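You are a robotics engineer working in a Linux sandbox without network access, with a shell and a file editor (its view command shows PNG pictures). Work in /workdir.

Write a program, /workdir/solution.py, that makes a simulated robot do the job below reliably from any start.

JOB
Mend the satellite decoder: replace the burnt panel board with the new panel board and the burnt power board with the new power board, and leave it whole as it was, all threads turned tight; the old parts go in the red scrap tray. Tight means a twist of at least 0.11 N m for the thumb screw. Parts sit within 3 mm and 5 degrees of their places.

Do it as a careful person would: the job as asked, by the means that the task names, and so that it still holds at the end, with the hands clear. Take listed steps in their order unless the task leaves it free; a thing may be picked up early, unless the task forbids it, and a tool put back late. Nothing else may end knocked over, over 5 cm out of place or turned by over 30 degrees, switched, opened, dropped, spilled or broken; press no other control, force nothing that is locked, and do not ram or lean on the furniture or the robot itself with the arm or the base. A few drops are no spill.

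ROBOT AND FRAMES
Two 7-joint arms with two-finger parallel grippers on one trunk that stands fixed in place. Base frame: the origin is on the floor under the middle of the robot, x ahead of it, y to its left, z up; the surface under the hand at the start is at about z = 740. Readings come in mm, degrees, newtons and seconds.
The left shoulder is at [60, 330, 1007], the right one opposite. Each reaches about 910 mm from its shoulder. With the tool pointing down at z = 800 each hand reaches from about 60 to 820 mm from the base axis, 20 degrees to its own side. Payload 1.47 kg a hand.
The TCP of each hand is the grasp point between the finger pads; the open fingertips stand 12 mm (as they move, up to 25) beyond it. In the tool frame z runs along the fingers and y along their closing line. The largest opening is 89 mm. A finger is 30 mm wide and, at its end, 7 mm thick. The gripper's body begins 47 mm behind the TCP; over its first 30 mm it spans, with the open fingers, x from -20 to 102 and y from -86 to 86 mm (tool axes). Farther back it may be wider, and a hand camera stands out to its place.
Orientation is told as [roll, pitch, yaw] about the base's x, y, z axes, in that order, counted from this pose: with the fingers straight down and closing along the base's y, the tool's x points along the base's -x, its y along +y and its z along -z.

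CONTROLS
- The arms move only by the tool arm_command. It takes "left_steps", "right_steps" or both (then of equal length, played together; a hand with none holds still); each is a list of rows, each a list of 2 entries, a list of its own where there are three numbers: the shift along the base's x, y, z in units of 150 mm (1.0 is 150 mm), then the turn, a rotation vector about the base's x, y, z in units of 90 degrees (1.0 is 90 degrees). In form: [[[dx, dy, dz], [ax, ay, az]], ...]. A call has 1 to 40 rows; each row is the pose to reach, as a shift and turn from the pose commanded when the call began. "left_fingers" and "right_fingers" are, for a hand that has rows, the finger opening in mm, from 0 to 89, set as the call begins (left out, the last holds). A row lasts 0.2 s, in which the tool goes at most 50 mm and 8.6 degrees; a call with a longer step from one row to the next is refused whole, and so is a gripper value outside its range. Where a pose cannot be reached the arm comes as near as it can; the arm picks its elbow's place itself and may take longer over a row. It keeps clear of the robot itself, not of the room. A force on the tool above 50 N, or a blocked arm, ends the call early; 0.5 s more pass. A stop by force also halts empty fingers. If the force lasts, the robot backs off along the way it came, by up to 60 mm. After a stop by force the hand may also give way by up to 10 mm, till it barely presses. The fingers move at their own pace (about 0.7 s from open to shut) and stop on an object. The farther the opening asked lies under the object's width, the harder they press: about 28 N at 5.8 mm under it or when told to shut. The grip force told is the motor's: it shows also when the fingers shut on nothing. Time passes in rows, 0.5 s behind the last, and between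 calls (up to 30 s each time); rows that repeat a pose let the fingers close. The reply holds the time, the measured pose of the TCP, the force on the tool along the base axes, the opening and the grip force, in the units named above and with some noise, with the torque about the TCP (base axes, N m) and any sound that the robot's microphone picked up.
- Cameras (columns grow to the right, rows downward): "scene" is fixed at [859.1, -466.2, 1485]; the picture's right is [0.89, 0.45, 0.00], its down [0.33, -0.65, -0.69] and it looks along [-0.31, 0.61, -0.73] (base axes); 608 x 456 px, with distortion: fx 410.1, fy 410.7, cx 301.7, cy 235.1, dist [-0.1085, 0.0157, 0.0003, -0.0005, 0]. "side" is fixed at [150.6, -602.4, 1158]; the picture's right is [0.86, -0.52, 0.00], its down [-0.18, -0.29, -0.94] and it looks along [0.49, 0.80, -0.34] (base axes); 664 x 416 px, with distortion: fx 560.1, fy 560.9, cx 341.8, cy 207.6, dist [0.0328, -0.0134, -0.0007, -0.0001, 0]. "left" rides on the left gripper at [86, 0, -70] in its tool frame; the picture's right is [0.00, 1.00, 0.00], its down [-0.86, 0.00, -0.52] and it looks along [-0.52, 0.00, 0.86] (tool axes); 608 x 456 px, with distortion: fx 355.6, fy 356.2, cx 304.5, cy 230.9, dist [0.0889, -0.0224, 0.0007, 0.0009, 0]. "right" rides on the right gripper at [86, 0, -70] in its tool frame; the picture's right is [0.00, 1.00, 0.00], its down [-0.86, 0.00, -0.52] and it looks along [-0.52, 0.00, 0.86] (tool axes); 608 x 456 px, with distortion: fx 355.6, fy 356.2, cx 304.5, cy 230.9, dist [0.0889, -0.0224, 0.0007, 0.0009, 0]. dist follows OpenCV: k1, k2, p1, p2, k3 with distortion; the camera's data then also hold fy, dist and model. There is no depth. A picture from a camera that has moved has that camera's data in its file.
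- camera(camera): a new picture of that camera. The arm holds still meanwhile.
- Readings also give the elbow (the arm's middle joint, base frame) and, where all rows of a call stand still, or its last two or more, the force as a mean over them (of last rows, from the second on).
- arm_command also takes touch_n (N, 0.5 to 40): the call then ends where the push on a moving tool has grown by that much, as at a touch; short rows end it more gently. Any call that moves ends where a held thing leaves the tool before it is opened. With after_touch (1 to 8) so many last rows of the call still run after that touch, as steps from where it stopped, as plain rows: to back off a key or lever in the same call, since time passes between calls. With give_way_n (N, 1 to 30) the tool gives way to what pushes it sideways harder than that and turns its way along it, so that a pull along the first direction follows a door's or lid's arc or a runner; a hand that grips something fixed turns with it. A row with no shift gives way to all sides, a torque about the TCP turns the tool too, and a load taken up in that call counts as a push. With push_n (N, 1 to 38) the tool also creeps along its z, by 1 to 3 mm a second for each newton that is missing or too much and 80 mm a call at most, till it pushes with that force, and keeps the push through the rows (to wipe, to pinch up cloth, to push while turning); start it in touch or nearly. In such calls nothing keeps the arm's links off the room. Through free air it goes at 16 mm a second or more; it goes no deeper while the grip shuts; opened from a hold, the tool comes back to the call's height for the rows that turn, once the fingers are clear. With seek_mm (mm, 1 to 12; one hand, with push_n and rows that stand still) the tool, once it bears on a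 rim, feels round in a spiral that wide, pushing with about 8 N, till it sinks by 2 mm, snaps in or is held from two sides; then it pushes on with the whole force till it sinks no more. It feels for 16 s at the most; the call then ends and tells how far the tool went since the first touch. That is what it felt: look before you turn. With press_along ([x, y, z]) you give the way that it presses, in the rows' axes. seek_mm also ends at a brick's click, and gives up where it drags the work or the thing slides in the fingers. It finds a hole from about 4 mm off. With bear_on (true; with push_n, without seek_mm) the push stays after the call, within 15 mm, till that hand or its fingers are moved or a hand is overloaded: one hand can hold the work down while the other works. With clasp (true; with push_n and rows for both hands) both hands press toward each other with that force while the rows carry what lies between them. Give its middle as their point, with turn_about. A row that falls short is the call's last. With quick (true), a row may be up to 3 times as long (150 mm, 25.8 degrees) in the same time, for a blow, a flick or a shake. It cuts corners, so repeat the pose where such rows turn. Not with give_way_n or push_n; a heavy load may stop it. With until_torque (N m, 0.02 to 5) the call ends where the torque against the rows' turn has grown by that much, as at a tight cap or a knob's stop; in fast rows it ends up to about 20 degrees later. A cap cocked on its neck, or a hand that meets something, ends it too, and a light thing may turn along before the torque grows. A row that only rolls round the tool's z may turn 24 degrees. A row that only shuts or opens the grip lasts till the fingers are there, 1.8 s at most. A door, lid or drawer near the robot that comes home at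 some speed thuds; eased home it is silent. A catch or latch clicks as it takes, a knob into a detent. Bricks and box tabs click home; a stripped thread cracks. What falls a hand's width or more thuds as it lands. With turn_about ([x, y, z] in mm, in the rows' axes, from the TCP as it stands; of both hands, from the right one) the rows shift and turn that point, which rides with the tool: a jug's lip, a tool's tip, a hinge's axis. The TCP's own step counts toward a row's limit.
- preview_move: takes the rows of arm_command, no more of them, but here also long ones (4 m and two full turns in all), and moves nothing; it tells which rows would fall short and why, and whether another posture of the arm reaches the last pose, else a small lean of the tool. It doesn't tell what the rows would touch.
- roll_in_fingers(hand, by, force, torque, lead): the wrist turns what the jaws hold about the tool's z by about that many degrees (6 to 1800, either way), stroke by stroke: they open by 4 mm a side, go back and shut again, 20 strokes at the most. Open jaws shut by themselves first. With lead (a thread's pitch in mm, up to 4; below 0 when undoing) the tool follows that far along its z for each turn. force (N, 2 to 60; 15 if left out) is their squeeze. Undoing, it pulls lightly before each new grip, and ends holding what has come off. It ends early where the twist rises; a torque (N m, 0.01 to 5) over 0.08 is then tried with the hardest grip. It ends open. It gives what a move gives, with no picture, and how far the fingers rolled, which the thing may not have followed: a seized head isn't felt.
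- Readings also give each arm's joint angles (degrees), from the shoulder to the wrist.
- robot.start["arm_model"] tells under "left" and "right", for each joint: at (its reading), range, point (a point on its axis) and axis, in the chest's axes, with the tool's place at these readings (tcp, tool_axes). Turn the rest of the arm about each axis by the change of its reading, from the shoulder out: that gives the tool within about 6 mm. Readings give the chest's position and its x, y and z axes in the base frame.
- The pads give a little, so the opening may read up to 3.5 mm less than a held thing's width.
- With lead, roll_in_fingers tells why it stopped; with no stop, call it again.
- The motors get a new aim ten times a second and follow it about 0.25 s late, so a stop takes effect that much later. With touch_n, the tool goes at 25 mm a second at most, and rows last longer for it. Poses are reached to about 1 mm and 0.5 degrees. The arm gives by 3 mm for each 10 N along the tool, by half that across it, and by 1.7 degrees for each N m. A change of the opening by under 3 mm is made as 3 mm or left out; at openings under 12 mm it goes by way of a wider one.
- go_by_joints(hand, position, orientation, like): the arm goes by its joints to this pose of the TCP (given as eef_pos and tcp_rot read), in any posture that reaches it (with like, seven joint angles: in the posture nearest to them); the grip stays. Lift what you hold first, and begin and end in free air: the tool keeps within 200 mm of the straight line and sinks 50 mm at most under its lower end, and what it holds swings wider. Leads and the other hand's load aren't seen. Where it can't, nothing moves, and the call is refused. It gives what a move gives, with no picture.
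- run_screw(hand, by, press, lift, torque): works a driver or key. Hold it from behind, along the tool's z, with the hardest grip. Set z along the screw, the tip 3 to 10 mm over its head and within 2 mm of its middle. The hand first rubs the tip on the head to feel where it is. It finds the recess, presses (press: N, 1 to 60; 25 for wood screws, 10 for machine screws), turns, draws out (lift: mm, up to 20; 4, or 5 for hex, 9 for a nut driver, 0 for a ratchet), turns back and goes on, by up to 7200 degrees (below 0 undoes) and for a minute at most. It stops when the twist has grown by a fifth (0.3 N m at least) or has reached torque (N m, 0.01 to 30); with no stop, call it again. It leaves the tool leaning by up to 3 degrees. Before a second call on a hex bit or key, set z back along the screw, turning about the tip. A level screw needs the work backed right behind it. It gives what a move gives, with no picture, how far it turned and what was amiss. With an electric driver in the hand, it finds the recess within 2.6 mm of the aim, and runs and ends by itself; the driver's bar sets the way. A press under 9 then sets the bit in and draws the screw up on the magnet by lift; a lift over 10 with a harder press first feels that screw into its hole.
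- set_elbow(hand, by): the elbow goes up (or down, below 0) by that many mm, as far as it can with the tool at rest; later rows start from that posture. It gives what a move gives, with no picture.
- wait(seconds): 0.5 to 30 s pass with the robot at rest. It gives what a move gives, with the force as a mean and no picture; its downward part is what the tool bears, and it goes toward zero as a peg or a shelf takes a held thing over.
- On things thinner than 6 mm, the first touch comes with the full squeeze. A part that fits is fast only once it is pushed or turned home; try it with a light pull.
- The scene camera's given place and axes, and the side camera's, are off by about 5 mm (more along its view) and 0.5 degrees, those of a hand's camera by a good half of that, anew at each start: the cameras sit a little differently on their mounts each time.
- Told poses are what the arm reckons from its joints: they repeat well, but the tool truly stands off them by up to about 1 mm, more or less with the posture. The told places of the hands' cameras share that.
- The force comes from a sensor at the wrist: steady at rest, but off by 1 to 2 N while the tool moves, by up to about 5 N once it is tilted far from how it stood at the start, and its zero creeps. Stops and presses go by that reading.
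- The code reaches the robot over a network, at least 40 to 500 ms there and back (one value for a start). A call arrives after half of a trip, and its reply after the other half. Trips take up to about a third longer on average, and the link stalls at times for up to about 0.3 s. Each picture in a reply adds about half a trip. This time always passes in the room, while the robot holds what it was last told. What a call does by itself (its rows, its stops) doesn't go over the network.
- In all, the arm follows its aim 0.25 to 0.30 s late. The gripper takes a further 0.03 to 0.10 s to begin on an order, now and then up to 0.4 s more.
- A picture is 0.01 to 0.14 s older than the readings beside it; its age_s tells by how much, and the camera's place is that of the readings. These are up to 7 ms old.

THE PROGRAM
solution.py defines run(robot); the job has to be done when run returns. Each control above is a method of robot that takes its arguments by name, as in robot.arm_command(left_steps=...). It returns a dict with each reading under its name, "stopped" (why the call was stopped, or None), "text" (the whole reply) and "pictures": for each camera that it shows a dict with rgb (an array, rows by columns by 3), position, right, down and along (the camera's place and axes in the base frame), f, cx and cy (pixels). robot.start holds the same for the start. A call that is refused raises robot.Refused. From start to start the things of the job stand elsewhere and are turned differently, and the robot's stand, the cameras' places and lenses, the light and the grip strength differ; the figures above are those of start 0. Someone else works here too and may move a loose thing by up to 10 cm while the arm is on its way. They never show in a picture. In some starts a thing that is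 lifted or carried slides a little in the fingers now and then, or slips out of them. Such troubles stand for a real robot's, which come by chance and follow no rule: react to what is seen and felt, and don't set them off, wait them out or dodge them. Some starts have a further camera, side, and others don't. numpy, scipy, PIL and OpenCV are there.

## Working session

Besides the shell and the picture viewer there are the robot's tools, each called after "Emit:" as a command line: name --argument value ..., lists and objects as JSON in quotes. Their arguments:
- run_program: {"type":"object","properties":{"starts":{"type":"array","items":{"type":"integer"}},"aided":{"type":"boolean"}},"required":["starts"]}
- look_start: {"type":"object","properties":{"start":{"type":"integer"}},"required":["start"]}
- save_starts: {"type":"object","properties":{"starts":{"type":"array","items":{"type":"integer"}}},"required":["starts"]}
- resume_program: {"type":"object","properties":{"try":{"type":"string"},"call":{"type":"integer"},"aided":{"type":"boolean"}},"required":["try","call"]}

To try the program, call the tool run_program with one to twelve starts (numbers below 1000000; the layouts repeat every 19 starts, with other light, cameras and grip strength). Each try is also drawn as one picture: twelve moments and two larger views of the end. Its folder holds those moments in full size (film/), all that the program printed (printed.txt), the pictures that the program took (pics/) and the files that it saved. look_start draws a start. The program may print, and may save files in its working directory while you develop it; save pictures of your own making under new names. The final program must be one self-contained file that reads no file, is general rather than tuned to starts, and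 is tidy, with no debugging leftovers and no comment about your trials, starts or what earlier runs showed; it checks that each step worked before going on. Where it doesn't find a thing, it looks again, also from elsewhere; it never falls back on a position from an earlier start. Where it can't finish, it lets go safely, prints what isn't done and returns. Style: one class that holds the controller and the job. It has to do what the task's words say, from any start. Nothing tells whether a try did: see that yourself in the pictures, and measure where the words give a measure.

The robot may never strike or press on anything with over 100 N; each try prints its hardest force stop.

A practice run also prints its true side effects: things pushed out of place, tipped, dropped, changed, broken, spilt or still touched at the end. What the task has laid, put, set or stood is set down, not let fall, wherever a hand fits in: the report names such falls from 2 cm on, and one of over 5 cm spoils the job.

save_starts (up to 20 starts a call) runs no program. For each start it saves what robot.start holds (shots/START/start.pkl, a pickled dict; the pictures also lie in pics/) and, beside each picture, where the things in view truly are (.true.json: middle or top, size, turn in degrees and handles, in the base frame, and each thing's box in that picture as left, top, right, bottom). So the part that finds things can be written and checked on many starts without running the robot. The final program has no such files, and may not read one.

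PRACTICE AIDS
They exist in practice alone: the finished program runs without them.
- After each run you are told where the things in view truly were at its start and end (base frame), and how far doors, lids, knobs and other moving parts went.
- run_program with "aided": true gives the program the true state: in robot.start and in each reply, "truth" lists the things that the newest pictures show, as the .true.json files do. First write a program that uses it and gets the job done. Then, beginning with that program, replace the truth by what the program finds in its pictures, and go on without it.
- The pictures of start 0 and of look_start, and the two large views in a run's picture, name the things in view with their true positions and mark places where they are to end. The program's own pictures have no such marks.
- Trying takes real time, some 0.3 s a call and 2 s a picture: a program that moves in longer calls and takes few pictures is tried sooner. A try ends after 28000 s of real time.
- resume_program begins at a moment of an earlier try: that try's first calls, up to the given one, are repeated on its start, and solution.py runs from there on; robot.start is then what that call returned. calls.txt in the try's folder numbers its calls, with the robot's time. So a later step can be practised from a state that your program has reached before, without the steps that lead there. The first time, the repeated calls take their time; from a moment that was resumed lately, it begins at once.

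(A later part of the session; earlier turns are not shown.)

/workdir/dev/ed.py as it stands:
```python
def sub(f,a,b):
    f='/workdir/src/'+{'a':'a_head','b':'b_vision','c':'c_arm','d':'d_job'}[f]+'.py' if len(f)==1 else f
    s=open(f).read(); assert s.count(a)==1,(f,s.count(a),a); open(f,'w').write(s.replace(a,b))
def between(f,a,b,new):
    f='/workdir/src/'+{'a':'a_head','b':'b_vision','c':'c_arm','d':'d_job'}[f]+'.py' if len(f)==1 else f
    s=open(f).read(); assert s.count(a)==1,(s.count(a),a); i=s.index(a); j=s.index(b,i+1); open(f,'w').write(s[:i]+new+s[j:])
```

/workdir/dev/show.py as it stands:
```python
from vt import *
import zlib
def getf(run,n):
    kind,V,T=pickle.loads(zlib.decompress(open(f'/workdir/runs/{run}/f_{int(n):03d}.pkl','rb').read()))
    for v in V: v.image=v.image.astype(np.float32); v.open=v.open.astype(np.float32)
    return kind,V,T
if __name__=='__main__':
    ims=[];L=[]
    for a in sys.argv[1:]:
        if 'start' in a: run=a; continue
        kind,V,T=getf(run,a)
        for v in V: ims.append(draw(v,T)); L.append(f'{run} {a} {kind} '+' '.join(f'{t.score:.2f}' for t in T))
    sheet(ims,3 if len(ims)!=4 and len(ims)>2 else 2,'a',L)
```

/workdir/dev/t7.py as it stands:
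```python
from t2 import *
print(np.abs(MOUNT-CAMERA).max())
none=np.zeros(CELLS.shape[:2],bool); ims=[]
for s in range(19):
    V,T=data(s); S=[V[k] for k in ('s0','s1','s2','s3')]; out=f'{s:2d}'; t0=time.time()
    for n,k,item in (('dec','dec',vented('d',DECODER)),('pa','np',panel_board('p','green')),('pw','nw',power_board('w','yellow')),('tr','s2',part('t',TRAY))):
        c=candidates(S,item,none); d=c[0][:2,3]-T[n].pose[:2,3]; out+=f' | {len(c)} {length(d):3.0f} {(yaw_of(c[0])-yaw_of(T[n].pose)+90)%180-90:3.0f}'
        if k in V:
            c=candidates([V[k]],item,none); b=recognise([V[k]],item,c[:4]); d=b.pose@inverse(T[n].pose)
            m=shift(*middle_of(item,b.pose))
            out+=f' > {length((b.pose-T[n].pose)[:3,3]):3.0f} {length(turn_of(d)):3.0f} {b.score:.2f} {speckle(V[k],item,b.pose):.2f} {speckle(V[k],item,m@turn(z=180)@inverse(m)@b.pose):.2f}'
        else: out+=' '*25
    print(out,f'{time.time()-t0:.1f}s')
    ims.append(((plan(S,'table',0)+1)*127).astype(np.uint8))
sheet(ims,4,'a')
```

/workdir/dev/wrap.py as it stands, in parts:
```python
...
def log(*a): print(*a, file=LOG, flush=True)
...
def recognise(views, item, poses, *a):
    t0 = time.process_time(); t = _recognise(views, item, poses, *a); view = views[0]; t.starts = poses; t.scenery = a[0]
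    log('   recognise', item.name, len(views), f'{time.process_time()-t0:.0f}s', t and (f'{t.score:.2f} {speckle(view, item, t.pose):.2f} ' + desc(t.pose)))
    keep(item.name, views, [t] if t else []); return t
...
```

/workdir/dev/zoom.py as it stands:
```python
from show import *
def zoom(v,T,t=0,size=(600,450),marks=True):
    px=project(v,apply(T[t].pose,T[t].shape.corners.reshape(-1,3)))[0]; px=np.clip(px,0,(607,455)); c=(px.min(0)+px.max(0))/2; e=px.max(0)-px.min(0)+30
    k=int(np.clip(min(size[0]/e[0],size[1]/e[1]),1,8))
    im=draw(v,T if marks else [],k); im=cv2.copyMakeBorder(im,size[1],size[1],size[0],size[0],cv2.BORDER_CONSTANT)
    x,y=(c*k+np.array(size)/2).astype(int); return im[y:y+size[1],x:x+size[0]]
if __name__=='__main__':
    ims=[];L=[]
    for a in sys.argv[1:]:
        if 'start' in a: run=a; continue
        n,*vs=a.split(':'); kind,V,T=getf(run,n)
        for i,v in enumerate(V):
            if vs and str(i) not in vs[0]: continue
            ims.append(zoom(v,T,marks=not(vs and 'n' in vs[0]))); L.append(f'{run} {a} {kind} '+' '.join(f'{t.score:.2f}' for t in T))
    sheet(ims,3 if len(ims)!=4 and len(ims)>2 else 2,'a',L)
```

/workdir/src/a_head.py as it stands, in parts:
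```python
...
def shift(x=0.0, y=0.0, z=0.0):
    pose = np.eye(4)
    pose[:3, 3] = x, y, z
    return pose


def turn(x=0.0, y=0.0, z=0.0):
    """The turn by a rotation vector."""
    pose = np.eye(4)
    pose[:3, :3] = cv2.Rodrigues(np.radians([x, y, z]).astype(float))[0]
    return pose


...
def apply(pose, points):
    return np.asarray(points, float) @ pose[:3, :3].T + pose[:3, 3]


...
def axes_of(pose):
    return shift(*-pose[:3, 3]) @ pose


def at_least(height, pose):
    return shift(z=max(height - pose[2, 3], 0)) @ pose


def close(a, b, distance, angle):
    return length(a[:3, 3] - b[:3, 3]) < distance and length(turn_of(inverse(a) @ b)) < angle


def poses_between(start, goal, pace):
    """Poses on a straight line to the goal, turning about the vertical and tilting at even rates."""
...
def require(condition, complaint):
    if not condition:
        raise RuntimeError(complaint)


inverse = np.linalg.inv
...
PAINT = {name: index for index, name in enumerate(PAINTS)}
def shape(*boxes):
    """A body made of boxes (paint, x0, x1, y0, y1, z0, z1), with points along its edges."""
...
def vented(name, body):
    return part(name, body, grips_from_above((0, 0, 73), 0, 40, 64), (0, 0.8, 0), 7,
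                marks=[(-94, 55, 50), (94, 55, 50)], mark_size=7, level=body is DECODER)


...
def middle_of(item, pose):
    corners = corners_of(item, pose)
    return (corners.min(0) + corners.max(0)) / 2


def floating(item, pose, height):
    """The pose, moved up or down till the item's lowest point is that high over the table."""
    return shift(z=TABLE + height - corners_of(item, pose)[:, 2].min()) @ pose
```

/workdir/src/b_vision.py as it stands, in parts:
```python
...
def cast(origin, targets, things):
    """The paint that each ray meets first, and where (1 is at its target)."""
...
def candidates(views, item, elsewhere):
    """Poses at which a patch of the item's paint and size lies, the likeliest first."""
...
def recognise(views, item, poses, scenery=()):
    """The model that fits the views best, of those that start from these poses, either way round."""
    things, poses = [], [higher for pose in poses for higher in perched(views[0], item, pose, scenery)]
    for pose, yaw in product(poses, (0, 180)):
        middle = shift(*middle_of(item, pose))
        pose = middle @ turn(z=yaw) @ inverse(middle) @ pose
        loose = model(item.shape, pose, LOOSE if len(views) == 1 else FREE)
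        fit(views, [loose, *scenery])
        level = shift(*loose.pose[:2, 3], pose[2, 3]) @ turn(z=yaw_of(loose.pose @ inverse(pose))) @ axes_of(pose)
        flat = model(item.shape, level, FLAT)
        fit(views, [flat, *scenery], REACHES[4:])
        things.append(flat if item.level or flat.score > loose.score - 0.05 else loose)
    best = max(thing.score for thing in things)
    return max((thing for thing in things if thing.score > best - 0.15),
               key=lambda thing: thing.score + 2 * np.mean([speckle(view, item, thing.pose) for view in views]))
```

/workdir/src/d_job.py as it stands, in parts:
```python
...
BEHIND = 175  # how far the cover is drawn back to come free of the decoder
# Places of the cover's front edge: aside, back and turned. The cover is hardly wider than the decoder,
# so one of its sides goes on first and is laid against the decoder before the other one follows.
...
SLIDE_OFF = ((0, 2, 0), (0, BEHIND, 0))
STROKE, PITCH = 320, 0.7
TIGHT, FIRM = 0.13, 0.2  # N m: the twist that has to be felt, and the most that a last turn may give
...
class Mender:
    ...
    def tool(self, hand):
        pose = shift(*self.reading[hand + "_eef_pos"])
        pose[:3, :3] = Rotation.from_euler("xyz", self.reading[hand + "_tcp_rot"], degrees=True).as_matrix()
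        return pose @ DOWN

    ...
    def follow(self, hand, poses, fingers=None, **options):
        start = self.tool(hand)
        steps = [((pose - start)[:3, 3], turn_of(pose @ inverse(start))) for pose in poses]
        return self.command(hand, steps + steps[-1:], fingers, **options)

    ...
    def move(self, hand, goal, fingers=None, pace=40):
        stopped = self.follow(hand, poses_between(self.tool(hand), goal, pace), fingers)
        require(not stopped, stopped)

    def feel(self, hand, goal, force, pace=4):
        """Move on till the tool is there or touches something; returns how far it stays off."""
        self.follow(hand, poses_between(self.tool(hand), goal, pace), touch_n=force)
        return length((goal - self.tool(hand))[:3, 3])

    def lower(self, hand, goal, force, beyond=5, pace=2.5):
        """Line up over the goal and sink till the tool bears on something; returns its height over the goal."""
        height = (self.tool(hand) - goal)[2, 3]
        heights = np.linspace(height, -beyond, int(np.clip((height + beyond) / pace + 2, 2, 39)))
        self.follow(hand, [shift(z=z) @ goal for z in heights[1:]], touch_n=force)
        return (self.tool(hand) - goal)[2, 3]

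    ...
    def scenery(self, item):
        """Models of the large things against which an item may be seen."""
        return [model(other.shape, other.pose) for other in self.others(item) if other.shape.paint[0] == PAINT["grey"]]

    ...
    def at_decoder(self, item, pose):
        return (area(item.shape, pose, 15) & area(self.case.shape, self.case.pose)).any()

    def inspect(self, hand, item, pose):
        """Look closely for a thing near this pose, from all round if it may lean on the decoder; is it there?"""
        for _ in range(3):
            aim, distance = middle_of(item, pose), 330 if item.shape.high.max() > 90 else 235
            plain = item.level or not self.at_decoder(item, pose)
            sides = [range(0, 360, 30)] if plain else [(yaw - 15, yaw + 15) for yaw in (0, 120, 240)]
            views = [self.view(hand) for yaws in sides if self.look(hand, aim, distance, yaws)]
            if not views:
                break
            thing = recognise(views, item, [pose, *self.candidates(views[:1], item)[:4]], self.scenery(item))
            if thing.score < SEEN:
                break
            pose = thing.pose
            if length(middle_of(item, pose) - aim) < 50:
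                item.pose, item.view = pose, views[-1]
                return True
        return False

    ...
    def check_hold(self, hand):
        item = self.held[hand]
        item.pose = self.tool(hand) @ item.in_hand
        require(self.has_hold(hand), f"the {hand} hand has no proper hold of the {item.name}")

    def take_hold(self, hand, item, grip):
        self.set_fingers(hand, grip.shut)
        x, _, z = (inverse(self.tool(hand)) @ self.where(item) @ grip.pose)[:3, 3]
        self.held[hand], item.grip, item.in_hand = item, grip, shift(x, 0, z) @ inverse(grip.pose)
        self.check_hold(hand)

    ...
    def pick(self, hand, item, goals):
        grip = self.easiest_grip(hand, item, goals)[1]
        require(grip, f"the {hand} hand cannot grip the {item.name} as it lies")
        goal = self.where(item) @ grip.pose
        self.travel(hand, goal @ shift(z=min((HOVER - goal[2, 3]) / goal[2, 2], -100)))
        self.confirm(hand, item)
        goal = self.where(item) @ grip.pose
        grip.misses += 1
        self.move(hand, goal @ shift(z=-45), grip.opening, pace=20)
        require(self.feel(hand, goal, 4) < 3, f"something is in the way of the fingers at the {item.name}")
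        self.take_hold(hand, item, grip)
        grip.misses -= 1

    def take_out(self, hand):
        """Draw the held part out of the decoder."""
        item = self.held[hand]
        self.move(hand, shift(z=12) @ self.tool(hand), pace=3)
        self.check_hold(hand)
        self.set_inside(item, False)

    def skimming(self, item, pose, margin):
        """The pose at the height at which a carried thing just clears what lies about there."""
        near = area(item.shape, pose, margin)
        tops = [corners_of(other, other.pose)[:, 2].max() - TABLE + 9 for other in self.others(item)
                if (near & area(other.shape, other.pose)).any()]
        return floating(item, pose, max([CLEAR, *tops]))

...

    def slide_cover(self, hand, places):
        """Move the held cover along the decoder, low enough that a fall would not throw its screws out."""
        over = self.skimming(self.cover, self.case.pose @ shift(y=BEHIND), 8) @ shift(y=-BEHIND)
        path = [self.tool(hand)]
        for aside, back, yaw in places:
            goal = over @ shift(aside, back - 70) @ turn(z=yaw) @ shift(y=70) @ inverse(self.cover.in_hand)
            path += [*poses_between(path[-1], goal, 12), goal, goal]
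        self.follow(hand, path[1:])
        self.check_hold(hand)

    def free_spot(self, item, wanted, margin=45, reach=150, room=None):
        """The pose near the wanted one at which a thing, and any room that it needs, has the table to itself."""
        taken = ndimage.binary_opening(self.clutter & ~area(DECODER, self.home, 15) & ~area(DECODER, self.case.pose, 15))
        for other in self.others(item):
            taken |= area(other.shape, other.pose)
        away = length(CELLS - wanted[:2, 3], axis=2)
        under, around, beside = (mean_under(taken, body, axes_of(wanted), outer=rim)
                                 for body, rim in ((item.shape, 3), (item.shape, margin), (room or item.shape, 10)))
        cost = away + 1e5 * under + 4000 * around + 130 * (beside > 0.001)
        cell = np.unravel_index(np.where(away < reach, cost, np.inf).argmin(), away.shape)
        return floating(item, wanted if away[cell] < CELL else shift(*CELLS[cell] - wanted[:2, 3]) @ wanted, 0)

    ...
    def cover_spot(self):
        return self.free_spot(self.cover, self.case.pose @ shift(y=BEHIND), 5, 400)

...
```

```bash
cd /workdir && cat > dev/rep.py <<'E'
import sys,re,glob,numpy as np
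N={'cover':'vented cover','decoder':'decoder base'}
for f in sorted(sum([glob.glob(f'/workdir/runs/{r}*/log.txt') if 'start' not in r else [f'/workdir/runs/{r}/log.txt'] for r in sys.argv[1:]],[]),key=lambda f:(f.split('_start')[0],int(f.split('_start')[1].split('/')[0]))):
    T={};out=[]
    def rel(k):
        if k not in T: return '?'
        b=T['decoder base'][0]; a=np.radians(b[3]); R=np.array([[np.cos(a),np.sin(a)],[-np.sin(a),np.cos(a)]])
        return ' '.join('(%d %d z%d y%d t%s)'%(*R@(np.array(v[:2])-b[:2]),v[2]-740,(v[3]-b[3]+180)%360-180,v[4]) for v in T[k])
    pend=None
    for l in open(f):
        m=re.match(r'\s+T (.*?) (\[.*)',l)
        if m: T[m[1]]=eval(m[2])
        if l.startswith('DROP'): pend='DROP'
        if 'left the tool' in l and not pend: pend='SLIP'
        if l.startswith('Traceback'): out.append('CRASH')
        if l.startswith('!!!!!'):
            n=l.split()[1]; t=re.sub(r'^.*?\(.|.\)$','',l.strip())
            if pend:
                it=t.split('of the ')[-1]; out.append(f'\n     {n} {pend} {it} {rel(N.get(it,it))}'+(' scr '+rel('thumb screw') if it=='cover' else '')); pend=None
            else:
                for a,b in (('the ',''),('new panel board','NP'),('new power board','NW'),('burnt panel board','OP'),('burnt power board','OW'),('something is in way of fingers at','BLOCK'),(' has to be laid down and gripped anew',' LAY'),(' hand has no proper hold of',' NOHOLD'),(' is not where it was',' MOVED'),(' is nowhere to be seen',' UNSEEN')): t=t.replace(a,b)
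                out.append(f'{n} {t[:50]};')
    print(f.split('/')[3],open(f.replace('log.txt','printed.txt')).read()[:22].strip(),'|',*out)
E
python dev/rep.py 029; W=150 dev/lg 029_start7 8 22
```

```text
029_start1 Not done: fit the new | 
     93 DROP cover (1 114 z31 y0 t5) scr (-97 170 z41 y38 t5) (98 171 z41 y42 t5) 
     179 DROP new panel board (0 -50 z25 y0 t4) 194 BLOCK NP; 208 NP MOVED; 221 BLOCK NP; 235 NP MOVED; 248 BLOCK NP; 262 NP MOVED; 273 NP MOVED;
029_start3 Not done: fit the new | 
     159 DROP new panel board (-18 -45 z18 y-2 t90) 174 BLOCK NP; 190 BLOCK NP; 206 BLOCK NP; 222 BLOCK NP; 238 BLOCK NP; 254 BLOCK NP; 270 BLOCK NP;
029_start4 The decoder is mended. | 
     162 DROP new panel board (-50 -29 z15 y-23 t87) 178 NP LAY; 
     200 DROP new panel board (-195 -35 z4 y-17 t90) 
     331 DROP cover (-3 131 z30 y3 t4) scr (-103 183 z41 y41 t4) (92 194 z40 y43 t4) 
     360 DROP cover (0 119 z30 y0 t5) scr (-96 176 z41 y38 t5) (98 179 z41 y41 t5)
029_start5 Not done: tighten thum | 
     94 DROP cover (0 174 z24 y0 t0) scr (-97 229 z39 y38 t0) (98 230 z39 y40 t0) 
     178 DROP new panel board (-78 -34 z26 y11 t68) 194 NP LAY; 
     228 DROP new panel board (-123 -42 z19 y5 t89) 243 BLOCK NP; 260 NP LAY; 
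     399 DROP cover (-1 119 z30 y1 t5) scr (-99 176 z41 y39 t5) (99 230 z8 y2 t90) 465 screw's head is not between fingers; 478 screw's head is not between fingers; 491 screw's head is not between fingers; 504 screw's head is not between fingers; 517 screw's head is not between fingers; 530 screw's head is not between fingers; 543 screw's head is not between fingers; 556 screw's head is not between fingers;
029_start7 Not done: bring the de | 49 decoder UNSEEN; 90 decoder UNSEEN; 133 decoder UNSEEN; 174 decoder UNSEEN; 217 decoder UNSEEN; 260 decoder UNSEEN; 303 decoder UNSEEN; 346 decoder UNSEEN;
029_start8 Not done: bring the de | 41 decoder UNSEEN; 76 decoder UNSEEN; 111 decoder UNSEEN; 146 decoder UNSEEN; 181 decoder UNSEEN; 216 decoder UNSEEN; 251 decoder UNSEEN; 286 decoder UNSEEN;
029_start33 Not done: tighten thum | 
     158 DROP new panel board (-167 -34 z4 y106 t90) 
     292 DROP cover (-9 141 z30 y4 t4) scr (-111 191 z41 y41 t4) (81 256 z8 y9 t90) 
     321 DROP cover (-1 132 z30 y2 t4) scr (-102 254 z7 y52 t60) (76 257 z8 y10 t90) 367 screw's head is not between fingers; 380 screw's head is not between fingers; 393 screw's head is not between fingers; 406 screw's head is not between fingers; 419 screw's head is not between fingers; 432 screw's head is not between fingers; 445 screw's head is not between fingers; 458 screw's head is not between fingers;
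029_start34 Not done: fit the new | 
     93 DROP cover (1 49 z34 y0 t0) scr (-97 106 z49 y38 t0) (99 105 z49 y40 t0) 
     178 DROP new panel board (-8 -57 z17 y1 t93) 193 BLOCK NP; 209 BLOCK NP; 225 BLOCK NP; 241 BLOCK NP; 257 BLOCK NP; 273 BLOCK NP; 289 BLOCK NP;
8 t12 travel>swing r 471.3 -392.3 1106.9 | 0 18 -45 F 0.2 -0.2 0.1 Tz 0.01 w 88.7 0 q -4 -148 
 T control board [(390, -645, 756, -90, 0)]
===== bring the decoder within reach of both hands 9
10 t18 travel>swing r 541.4 101.5 1014.2 | 0 0 -30 F -0.1 -0.2 0.1 Tz 0.0 w 88.7 0 q 2 -108 
 recognise decoder 1 1s 0.63 0.22 [573. 82. 740.] yaw -93.8 tilt [-0. -0.]
12 t22 travel>swing r 472.9 -390.9 1106.9 | 0 18 -45 F 0.4 -0.4 0.1 Tz 0.0 w 88.7 0 q -3 -148 
13 t25 travel>swing l 499.8 119.9 1104.4 | 0 21 10 F 0.3 -0.1 0.0 Tz 0.0 w 88.7 0 q 1 -148 
15 t27 travel>swing l 471.4 394.7 1106.3 | 0 18 45 F 0.1 0.0 0.1 Tz -0.01 w 88.7 0 q -4 -149 
17 t30 travel>swing r 499.5 -120.5 1104.9 | 0 21 -10 F 0.1 -0.3 -0.5 Tz -0.02 w 88.7 0 q 1 -148 
19 t33 travel>swing r 472.8 -390.9 1106.9 | 0 18 -45 F 0.3 -0.1 -0.2 Tz 0.0 w 88.7 0 q -3 -148 
21 t36 travel>swing r 540.7 104.1 1014.5 | 0 0 -30 F -0.1 -0.1 0.2 Tz 0.0 w 88.7 0 q 3 -107 
 recognise decoder 1 1s 0.62 0.22 [573.1 81.9 740. ] yaw -93.9 tilt [-0. -0.]
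```

```bash
cd /workdir && grep -E "recognise new panel|fit confirm|pick>feel|T new panel" runs/029_start1/log.txt | tail -32 | head -9 | cut -c1-150; echo; W=130 dev/lg 029_start3 155 174 "thumb|T dec|T link|T burnt|T vent|travel|set_f"; echo;  W=130 dev/lg 029_start34 174 193 "thumb|T dec|T link|T burnt|T vent|travel|set_f"; ls runs/029_start1/f_1[89]* runs/029_start3/f_1[67]* runs/029_start34/f_1[89]*
```

```text
      T new panel board [(399.0, -22.0, 811.0, -91.0, 0)]
      T new panel board [(400.0, -22.0, 765.0, -91.0, 4)]
   recognise new panel board 3 5s 0.98 0.35 [442.2 -32.5 746.9] yaw 178.9 tilt [90.1 -0.6]
   fit confirm 0.61 [441.7 -31.9 750.3] yaw 178.9 tilt [89.5 -1. ] moved [0.6 3.4 0.6] [-0.6  0.   0.4]
   fit confirm 0.71 [441.5 -31.8 750.3] yaw 179.2 tilt [89.5 -1. ] moved [ 0.2 -0.   0.1] [0.  0.3 0. ]
194 t446 put_in>pick>feel l 398.5 -31.8 803.2 | 0 1 -1 F 0.0 0.2 1.4 Tz 0.01 w 38.4 0 q 2 -134 TOUCH
      T new panel board [(400.0, -22.0, 765.0, -91.0, 2)]
      T new panel board [(400.0, -22.0, 765.0, -91.0, 3)]
   recognise new panel board 3 5s 0.79 0.35 [441.5 -31.6 748.5] yaw 179.1 tilt [84.6 -0.5]

156 t398 call>drop r 350.4 -54.8 843.9 | -5 0 98 F 0.1 0.2 0.2 Tz 0.0 w 2.4 25 q 54 -19 
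 T new panel board [(350, -55, 810, -82, 5)]
157 t399 call>drop r 350.6 -54.9 843.5 | -5 0 98 F -0.2 0.3 0.2 Tz 0.0 w 12.9 0 q 54 -19 
 T new panel board [(346, -62, 758, -92, 90)]
158 t400 call>drop r 350.1 -54.3 874.0 | -5 0 98 F 0.1 0.0 -0.1 Tz -0.01 w 12.9 0 q 58 -22 
159 t402 call>drop r 350.1 -54.3 873.9 | -5 0 98 F -0.1 0.0 0.1 Tz 0.01 w 0.0 22 q 58 -22 
DROP 159 new panel board 17 20
!!!!! 159 RuntimeError('the right hand has no proper hold of the new panel board')
===== draw the hands clear 159
162 t405 rise>move r 350.4 -54.8 890.0 | -5 0 98 F -0.1 0.1 0.2 Tz 0.0 w 12.9 0 q 59 -24 
===== fit the new panel board 163
 recognise new panel board 3 5s 1.00 0.26 [346.3 -63. 761.6] yaw -92.4 tilt [88.2 9.2]
 fit confirm 1.00 [346.5 -62.8 762.4] yaw -92.5 tilt [89.1 9.3] moved [-0.3 0.7 -0.2] [ 1. -0.1 -0.3]
 fit confirm 1.00 [346.6 -62.8 762.4] yaw -92.5 tilt [89.1 9.3] moved [-0.1 0.1 -0. ] [ 0. -0. 0.]
173 t433 pick>move l 348.1 -31.8 834.1 | 0 12 -92 F 0.0 0.2 -0.3 Tz -0.02 w 38.5 0 q 0 148 
174 t436 pick>feel l 348.2 -25.4 803.4 | 0 12 -92 F 0.3 0.4 0.4 Tz -0.01 w 38.5 0 q 0 148 TOUCH
!!!!! 174 RuntimeError('something is in the way of the fingers at the new panel board')
===== draw the hands clear 174

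175 t425 call>drop r 402.0 -9.2 844.4 | -3 0 94 F 0.1 -0.6 -0.2 Tz 0.0 w 2.6 24 q -68 111 
 T new panel board [(401, -8, 811, -86, 3)]
176 t426 call>drop r 402.0 -9.1 844.3 | -3 0 94 F 0.1 -0.5 0.1 Tz 0.0 w 12.8 0 q -68 110 
 T new panel board [(393, -11, 757, -89, 93)]
177 t428 call>drop r 402.1 -9.5 873.6 | -3 0 94 F -0.1 -0.4 0.1 Tz 0.0 w 12.8 0 q -74 114 
178 t429 call>drop r 402.1 -9.4 873.6 | -3 0 94 F 0.0 -0.5 0.2 Tz 0.0 w 0.0 23 q -74 114 
DROP 178 new panel board 17 19
!!!!! 178 RuntimeError('the right hand has no proper hold of the new panel board')
===== draw the hands clear 178
181 t432 rise>move r 401.7 -9.5 890.3 | -3 0 94 F -0.1 -0.4 0.0 Tz 0.01 w 12.8 0 q -78 116 
===== fit the new panel board 182
 recognise new panel board 3 6s 0.97 0.22 [395. -11.9 760. ] yaw -89.3 tilt [92.9 7.8]
 fit confirm 0.94 [394.5 -12.5 759. ] yaw -89.4 tilt [92.8 7.7] moved [ 0.8 -0.9 0.5] [-0.1 -0.1 0.1]
 fit confirm 0.94 [394.5 -12.5 759.1] yaw -89.5 tilt [92.8 7.7] moved [0. 0.1 0.1] [ 0. -0.1 0.1]
192 t460 pick>move l 390.1 30.6 831.6 | 3 10 -89 F -0.6 -0.6 0.2 Tz 0.0 w 38.4 0 q -1 145 
193 t462 pick>feel l 391.8 33.2 813.3 | 3 10 -90 F -1.1 0.1 0.0 Tz -0.03 w 38.4 0 q -1 144 TOUCH
 T new panel board [(394, -11, 757, -89, 93)]
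!!!!! 193 RuntimeError('something is in the way of the fingers at the new panel board')
===== draw the hands clear 193
runs/029_start1/f_190.pkl
runs/029_start1/f_192.pkl
runs/029_start3/f_170.pkl
runs/029_start3/f_172.pkl
runs/029_start34/f_189.pkl
runs/029_start34/f_191.pkl
```

```bash
cd /workdir/dev && python zoom.py 029_start1 190:01 029_start3 170:0 172:0 029_start34 189:0 191:0 && echo ok
```

```text
ok
```

View /workdir/v/a.png

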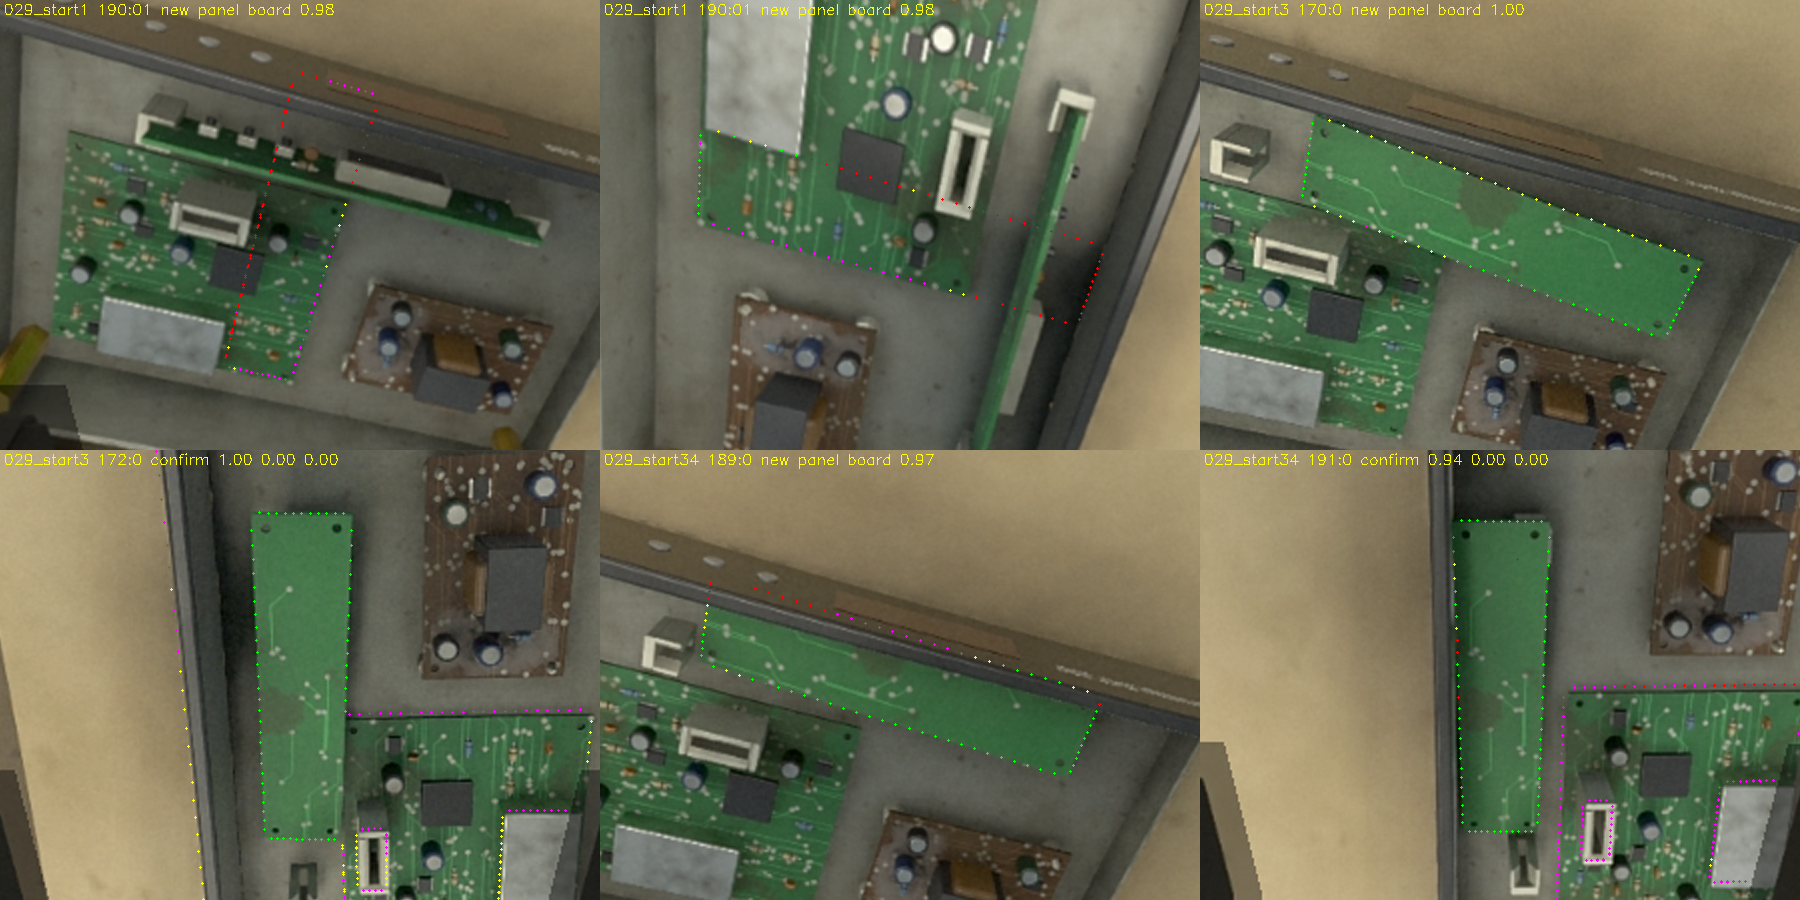

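```bash
cd /workdir && python - <<'E'
import glob,re
for f in sorted(glob.glob('runs/*/log.txt')):
    L=[l for l in open(f) if re.match(r'\d+ t\d+',l)]
    for i,l in enumerate(L):
        if 'left the tool' in l:
            j=max(k for k in range(i) if 'take_hold' in L[k] or 'hand_over>set_fingers' in L[k])
            p=l.split(); h=p[3]; prev=[x.split() for x in L[j:i] if x.split()[3]==h]
            print(f.split('/')[1],p[0],p[2][-22:],'w',prev[-1][prev[-1].index('w')+1] if prev else '2.6','since grasp',int(p[1][1:])-int(L[j].split()[1][1:]),'s calls',i-j,re.search(r'row \d+',l)[0],'from',prev[-1][4:7] if prev else '','to',p[4:7])
E
grep -m3 "" runs/028_start12/calls.txt | cut -c1-200; sed -n 160p runs/028_start12/calls.txt | cut -c1-200
```

```text
018_start2 148 _panel>hand_over>carry w 28.0 since grasp 4 s calls 2 row 4 from ['661.3', '115.1', '829.0'] to ['608.7', '121.2', '828.1']
019_start2 93 n>take_cover_off>carry w 40.0 since grasp 9 s calls 4 row 12 from ['447.8', '-20.4', '862.3'] to ['367.2', '-262.1', '862.3']
023_start12 90 over_off>take_out>move w 40.0 since grasp 4 s calls 2 row 6 from ['451.1', '-17.3', '821.2'] to ['451.8', '-16.6', '833.7']
023_start14 262 seat>carry>move w 40.1 since grasp 1 s calls 1 row 4 from ['346.8', '-330.8', '802.8'] to ['346.2', '-330.6', '839.0']
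026_start12 219 put_in>seat>carry w 24.1 since grasp 6 s calls 2 row 19 from ['723.8', '310.7', '814.1'] to ['470.3', '36.3', '836.8']
026_start20 245 put_in>seat>carry w 40.0 since grasp 3 s calls 2 row 6 from ['345.4', '-331.2', '837.9'] to ['380.0', '-228.1', '862.5']
026_start22 92 n>take_cover_off>carry w 39.9 since grasp 8 s calls 4 row 16 from ['397.4', '-19.0', '861.7'] to ['345.2', '-330.0', '839.0']
026_start22 242 put_in>seat>carry w 24.1 since grasp 4 s calls 2 row 7 from ['669.2', '102.9', '813.9'] to ['545.1', '72.4', '820.3']
026_start25 261 seat>carry>move w 40.0 since grasp 2 s calls 1 row 5 from ['346.1', '-329.9', '804.3'] to ['346.9', '-330.1', '862.4']
027_start20 91 r_off>slide_cover>move w 40.0 since grasp 5 s calls 3 row 5 from ['449.4', '-21.1', '829.3'] to ['501.8', '-21.1', '829.0']
027_start22 91 r_off>slide_cover>move w 39.9 since grasp 5 s calls 3 row 5 from ['399.3', '-89.3', '829.8'] to ['455.1', '-90.8', '829.0']
028_start12 160 seat>line_up>carry w 2.6 since grasp 13 s calls 4 row 18 from  to ['406.2', '16.1', '843.9']
028_start20 25 ove_decoder>carry>move w 40.0 since grasp 1 s calls 1 row 3 from ['466.5', '37.4', '813.5'] to ['467.0', '36.9', '839.7']
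028_start22 157 seat>line_up>carry w 2.6 since grasp 14 s calls 4 row 19 from  to ['345.0', '-75.4', '844.3']
1 2.1 s go_by_joints
2 4.0 s go_by_joints
3 4.2 s camera
160 372.8 s arm_command
```

```bash
cd /workdir && cat > /tmp/e.py <<'E'
from ed import *
between('b','        things.append(flat if item.level','    best = max','''        thing = flat if item.level or flat.score > loose.score - 0.05 else loose
        points = apply(thing.pose, item.shape.points)
        buried = np.mean(cast(points + (0, 0, 100), points, scenery)[1] < 0.99) > 0.3
        thing.score = 0 if buried else max(flat.score, loose.score)
        things.append(thing)
''')
sub('d','''            thing = recognise(views, item, [pose, *self.candidates(views[:1], item)[:4]], self.scenery(item))
''','''            poses = [pose, *self.candidates(views[:1], item)[:4]] + ([] if plain else [self.case.pose @ item.seat])
            thing = recognise(views, item, poses, self.scenery(item))
''')
between('d',"# Places of the cover's front edge",'STROKE, PITCH =','''# Places of the cover's front edge: aside, back, up and turned. The cover is hardly wider than the decoder,
# so one of its sides goes on first and is laid against the decoder before the other one follows.
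SLIDE_ON = ([(-4, 160, 4, 5)],
            [(-4, 141, 4, 5), (1.5, 141, 4, 5), (2.2, 133, 4, 2), (2.5, 122, 4, 0)],
            [(0, 120, 3, 0), (0, 58, 3, 0), (0, 34, 11, 0), (0, 3, 11, 0)])
SLIDE_OFF = [(0, 2, 11, 0), (0, 34, 11, 0), (0, 58, 3, 0), (0, BEHIND, 3, 0)]
''')
between('d','    def slide_cover','    def free_spot','''    def slide_cover(self, hand, places):
        """Move the held cover along the decoder; if the table is bare, too low for a fall to throw its screws out."""
        behind = floating(self.cover, self.case.pose @ shift(y=BEHIND), 0)
        lowest = 0 if close(behind, self.cover_spot(), 10, 3) else self.skimming(self.cover, behind, 8)[2, 3]
        path = [self.tool(hand)]
        for aside, back, up, yaw in places:
            pose = self.case.pose @ shift(aside, back - 70, up) @ turn(z=yaw) @ shift(y=70)
            goal = at_least(lowest, pose) @ inverse(self.cover.in_hand)
            path += [*poses_between(path[-1], goal, 12), goal, goal]
        self.follow(hand, path[1:])
        self.check_hold(hand)

''')
sub('a','(0, 0.8, 0), 7,','(0, 0.8, 0), 4,')
sub('d','''        require(self.feel(hand, goal, 4) < 3, f"something is in the way of the fingers at the {item.name}")
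        self.take_hold(hand, item, grip)
''','''        if self.feel(hand, goal, 4) > 3:
            if not item.inside and item.shape.paint[0] != PAINT["grey"] and self.at_decoder(item, item.pose):
                self.draw_out(hand, item, goal)
            raise RuntimeError(f"something is in the way of the fingers at the {item.name}")
        self.take_hold(hand, item, grip)
''')
sub('d','''    def take_out(self''','''    def draw_out(self, hand, item, tool):
        """Draw a thing away from the decoder's walls, under the tips of the shut fingers."""
        middle = middle_of(item, item.pose)
        place = apply(inverse(self.case.pose), middle)[:2] / (110, 72)
        wall = np.abs(place).argmax()
        way = self.case.pose[:3, wall] * np.sign(place[wall]) * np.sign(abs(place[wall]) - 1)
        press = shift(*middle + 6 * way) @ axes_of(tool) @ shift(z=-24)
        self.move(hand, tool @ shift(z=-50))
        self.move(hand, shift(z=45) @ press, 0, pace=8)
        self.lower(hand, press, 3)
        self.follow(hand, poses_between(self.tool(hand), shift(*22 * way) @ self.tool(hand), 2), push_n=5)

    def take_out(self''')
E
PYTHONPATH=$PYTHONPATH:/workdir/dev python /tmp/e.py && cd dev && python t7.py 2>&1 | cut -c1-42 | paste - - - && cd .. && sed -i 's/k not in (.pose., .view., .inside., .grip., .in_hand.)/k not in ("pose", "view", "inside", "grip", "in_hand")/' dev/wrap.py && python build.py dev troubles=5 last=8 resume=029_start34:182
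```

```text
6.123233995736766e-17	 0 | 3   2   2                          | 	 1 | 3   3   0 >   3   0 1.00 0.20 0.03 | 
 2 | 3   4   0 >   2   0 0.97 0.23 0.06 | 	 3 | 3   1   2 >   2   0 1.00 0.23 0.04 | 	 4 | 3   4  -3 >   5   0 1.00 0.23 0.03 | 
 5 | 3   4   3 >   2   1 1.00 0.23 0.03 | 	 6 | 3   5  -1 >   5   0 1.00 0.28 0.03 | 	 7 | 3   3   4 >   8   0 1.00 0.20 0.02 | 
 8 | 3   8  -2                          | 	 9 | 3   5  -2 >   4   0 1.00 0.24 0.03 | 	10 | 3   1   1 >   2   0 1.00 0.21 0.03 | 
11 | 3   3   3 >   4   0 1.00 0.17 0.03 | 	12 | 3   3   3                          | 	13 | 3   4   3 >   1   0 1.00 0.24 0.09 | 
14 | 3   3   4 >   3   0 1.00 0.18 0.02 | 	15 | 3   6   1 >   2   2 1.00 0.26 0.02 | 	16 | 3   4   3 >   3   2 1.00 0.22 0.07 | 
17 | 3   4  -1 >   2   0 1.00 0.21 0.03 | 	18 | 3   3  -3 >   4   0 1.00 0.22 0.06 | 	
```

Emit:
resume_program --try "029_start34" --call 182 --aided true

```text
start 34: the program ran to its end; ended at 590 s after 75 calls; force stops 0; side effects: none; picture: runs/030_start34/film.png
truly, at the start (base frame, mm): decoder base middle [588.0, 8.0, 763.0], turned -85.0 degrees; new power board middle [644.0, 185.0, 752.0], turned 11.0 degrees; new panel board middle [493.0, 323.0, 748.0], turned -170.0 degrees; vented cover middle [589.0, 9.0, 774.0], turned -85.0 degrees; thumb screw middle [638.0, 111.0, 789.0], turned -85.0 degrees; thumb screw middle [654.0, -85.0, 789.0], turned -85.0 degrees; red scrap tray top [650.0, -260.0, 744.0], turned -90.0 degrees; scrap tray middle [650.0, -260.0, 754.0], turned -90.0 degrees
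truly, at the end (base frame, mm): decoder base middle [450.0, -19.0, 763.0], turned -90.0 degrees; new power board middle [644.0, 185.0, 752.0], turned 11.0 degrees; new panel board middle [399.0, -19.0, 765.0], turned -90.0 degrees; vented cover middle [626.0, -18.0, 764.0], turned -91.0 degrees; link plug middle [474.0, -239.0, 745.0], turned -90.0 degrees; thumb screw middle [683.0, 79.0, 779.0], turned -52.0 degrees; thumb screw middle [682.0, -116.0, 779.0], turned -50.0 degrees; burnt panel board middle [604.0, -281.0, 748.0], turned -91.0 degrees; burnt power board middle [466.0, 36.0, 766.0], turned -90.0 degrees; red scrap tray top [650.0, -260.0, 744.0], turned -90.0 degrees; decoder leaflet middle [855.0, 141.0, 873.0], turned -91.0 degrees; scrap tray middle [650.0, -260.0, 754.0], turned -90.0 degrees
The decoder is mended.
clock 589.0 calls 257
```

```bash
cd /workdir && python dev/rep.py 030; W=130 dev/lg 030_start34 190 222 "thumb|T dec|T link|T burnt|T vent|travel|set_f|T red|T scrap|T new power|T control" | head -50
```

```text
030_start34 The decoder is mended. | 197 BLOCK NP; 214 NP LAY;
 fit confirm 0.96 [394.6 -12. 759.6] yaw -89.4 tilt [93.1 7.6] moved [ 0.3 -0.3 0.3] [ 0.4 -0. 0.1]
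 fit confirm 0.92 [394.6 -12.2 759.7] yaw -89.5 tilt [93.1 7.6] moved [0.1 0.1 0.1] [ 0. -0.1 0. ]
192 t459 pick>move l 390.5 21.4 829.8 | 3 10 -90 F -0.8 -0.5 0.6 Tz -0.02 w 38.4 0 q 0 146 
193 t461 pick>feel l 391.5 23.5 813.7 | 3 10 -90 F -1.2 -0.4 -0.4 Tz -0.02 w 38.4 0 q 0 146 TOUCH
 T new panel board [(394, -11, 757, -89, 93)]
194 t462 draw_out>move l 390.4 20.3 835.8 | 4 10 -89 F -0.7 -0.4 -0.2 Tz -0.02 w 38.4 0 q 0 146 
195 t464 draw_out>move l 398.9 -16.5 825.8 | 4 10 -89 F -0.5 -0.3 0.1 Tz 0.0 w 0.0 21 q 1 148 
196 t469 draw_out>lower l 399.6 -16.9 786.1 | 3 10 -90 F -1.0 -0.5 0.5 Tz -0.02 w 0.0 22 q 0 148 TOUCH
197 t472 pick>draw_out l 421.6 -15.2 781.4 | 3 10 -90 F -0.6 -0.8 0.5 Tz -0.01 w 0.0 20 q 0 146 
 T new panel board [(410, -8, 753, -107, 81)]
!!!!! 197 RuntimeError('something is in the way of the fingers at the new panel board')
===== draw the hands clear 197
 T new panel board [(407, -8, 754, -106, 70)]
199 t474 clear_hands>move l 418.2 -26.1 840.5 | 3 10 -90 F -0.8 -0.4 -0.4 Tz -0.02 w 14.1 0 q 1 146 
 T new panel board [(409, -8, 751, -107, 90)]
===== fit the new panel board 202
 recognise new panel board 3 5s 0.99 0.25 [411.2 -9.2 755.8] yaw -106.9 tilt [90. -0.]
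 fit confirm 1.00 [410.9 -8.7 754.5] yaw -106.9 tilt [90.3 -0.4] moved [-0.4 -1.3 0.4] [0.3 0. 0.5]
 fit confirm 1.00 [410.8 -8.7 754.5] yaw -106.9 tilt [90.3 -0.4] moved [ 0. -0. 0.1] [-0. -0.1 -0. ]
212 t504 pick>move l 412.9 0.0 818.5 | 1 0 -107 F -0.8 -0.8 -0.5 Tz 0.0 w 38.4 0 q -3 115 
213 t507 pick>feel l 413.0 -1.6 775.4 | 0 0 -107 F -0.6 -0.5 -0.2 Tz 0.0 w 38.4 0 q 0 116 TOUCH
 T new panel board [(410, -9, 751, -106, 90)]
!!!!! 214 RuntimeError('the new panel board has to be laid down and gripped anew')
===== draw the hands clear 214
216 t511 carry>move l 412.8 -1.6 825.4 | 0 0 -107 F -0.9 -0.4 -0.2 Tz 0.0 w 28.2 13 q 0 116 
 T new panel board [(410, -9, 801, -106, 90)]
217 t516 clear_hands>carry l 377.0 261.4 795.5 | 0 0 -107 F -0.8 -0.7 -0.5 Tz 0.0 w 28.2 14 q -14 88 
 T new panel board [(374, 255, 771, -107, 90)]
218 t519 set_down>lower l 377.6 261.8 768.5 | 0 0 -107 F -0.8 -0.6 -0.1 Tz 0.0 w 28.2 14 q -14 86 TOUCH
 T new panel board [(375, 255, 744, -107, 90)]
220 t522 rise>move l 377.0 262.3 889.7 | 0 0 -107 F -0.7 -0.4 -0.3 Tz 0.0 w 38.1 0 q -11 90 
===== fit the new panel board 221
```

```bash
cd /workdir && python build.py dev troubles=11 drop=cover:4,new_power:1,burnt_power:1
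```

```text
(no output)
```

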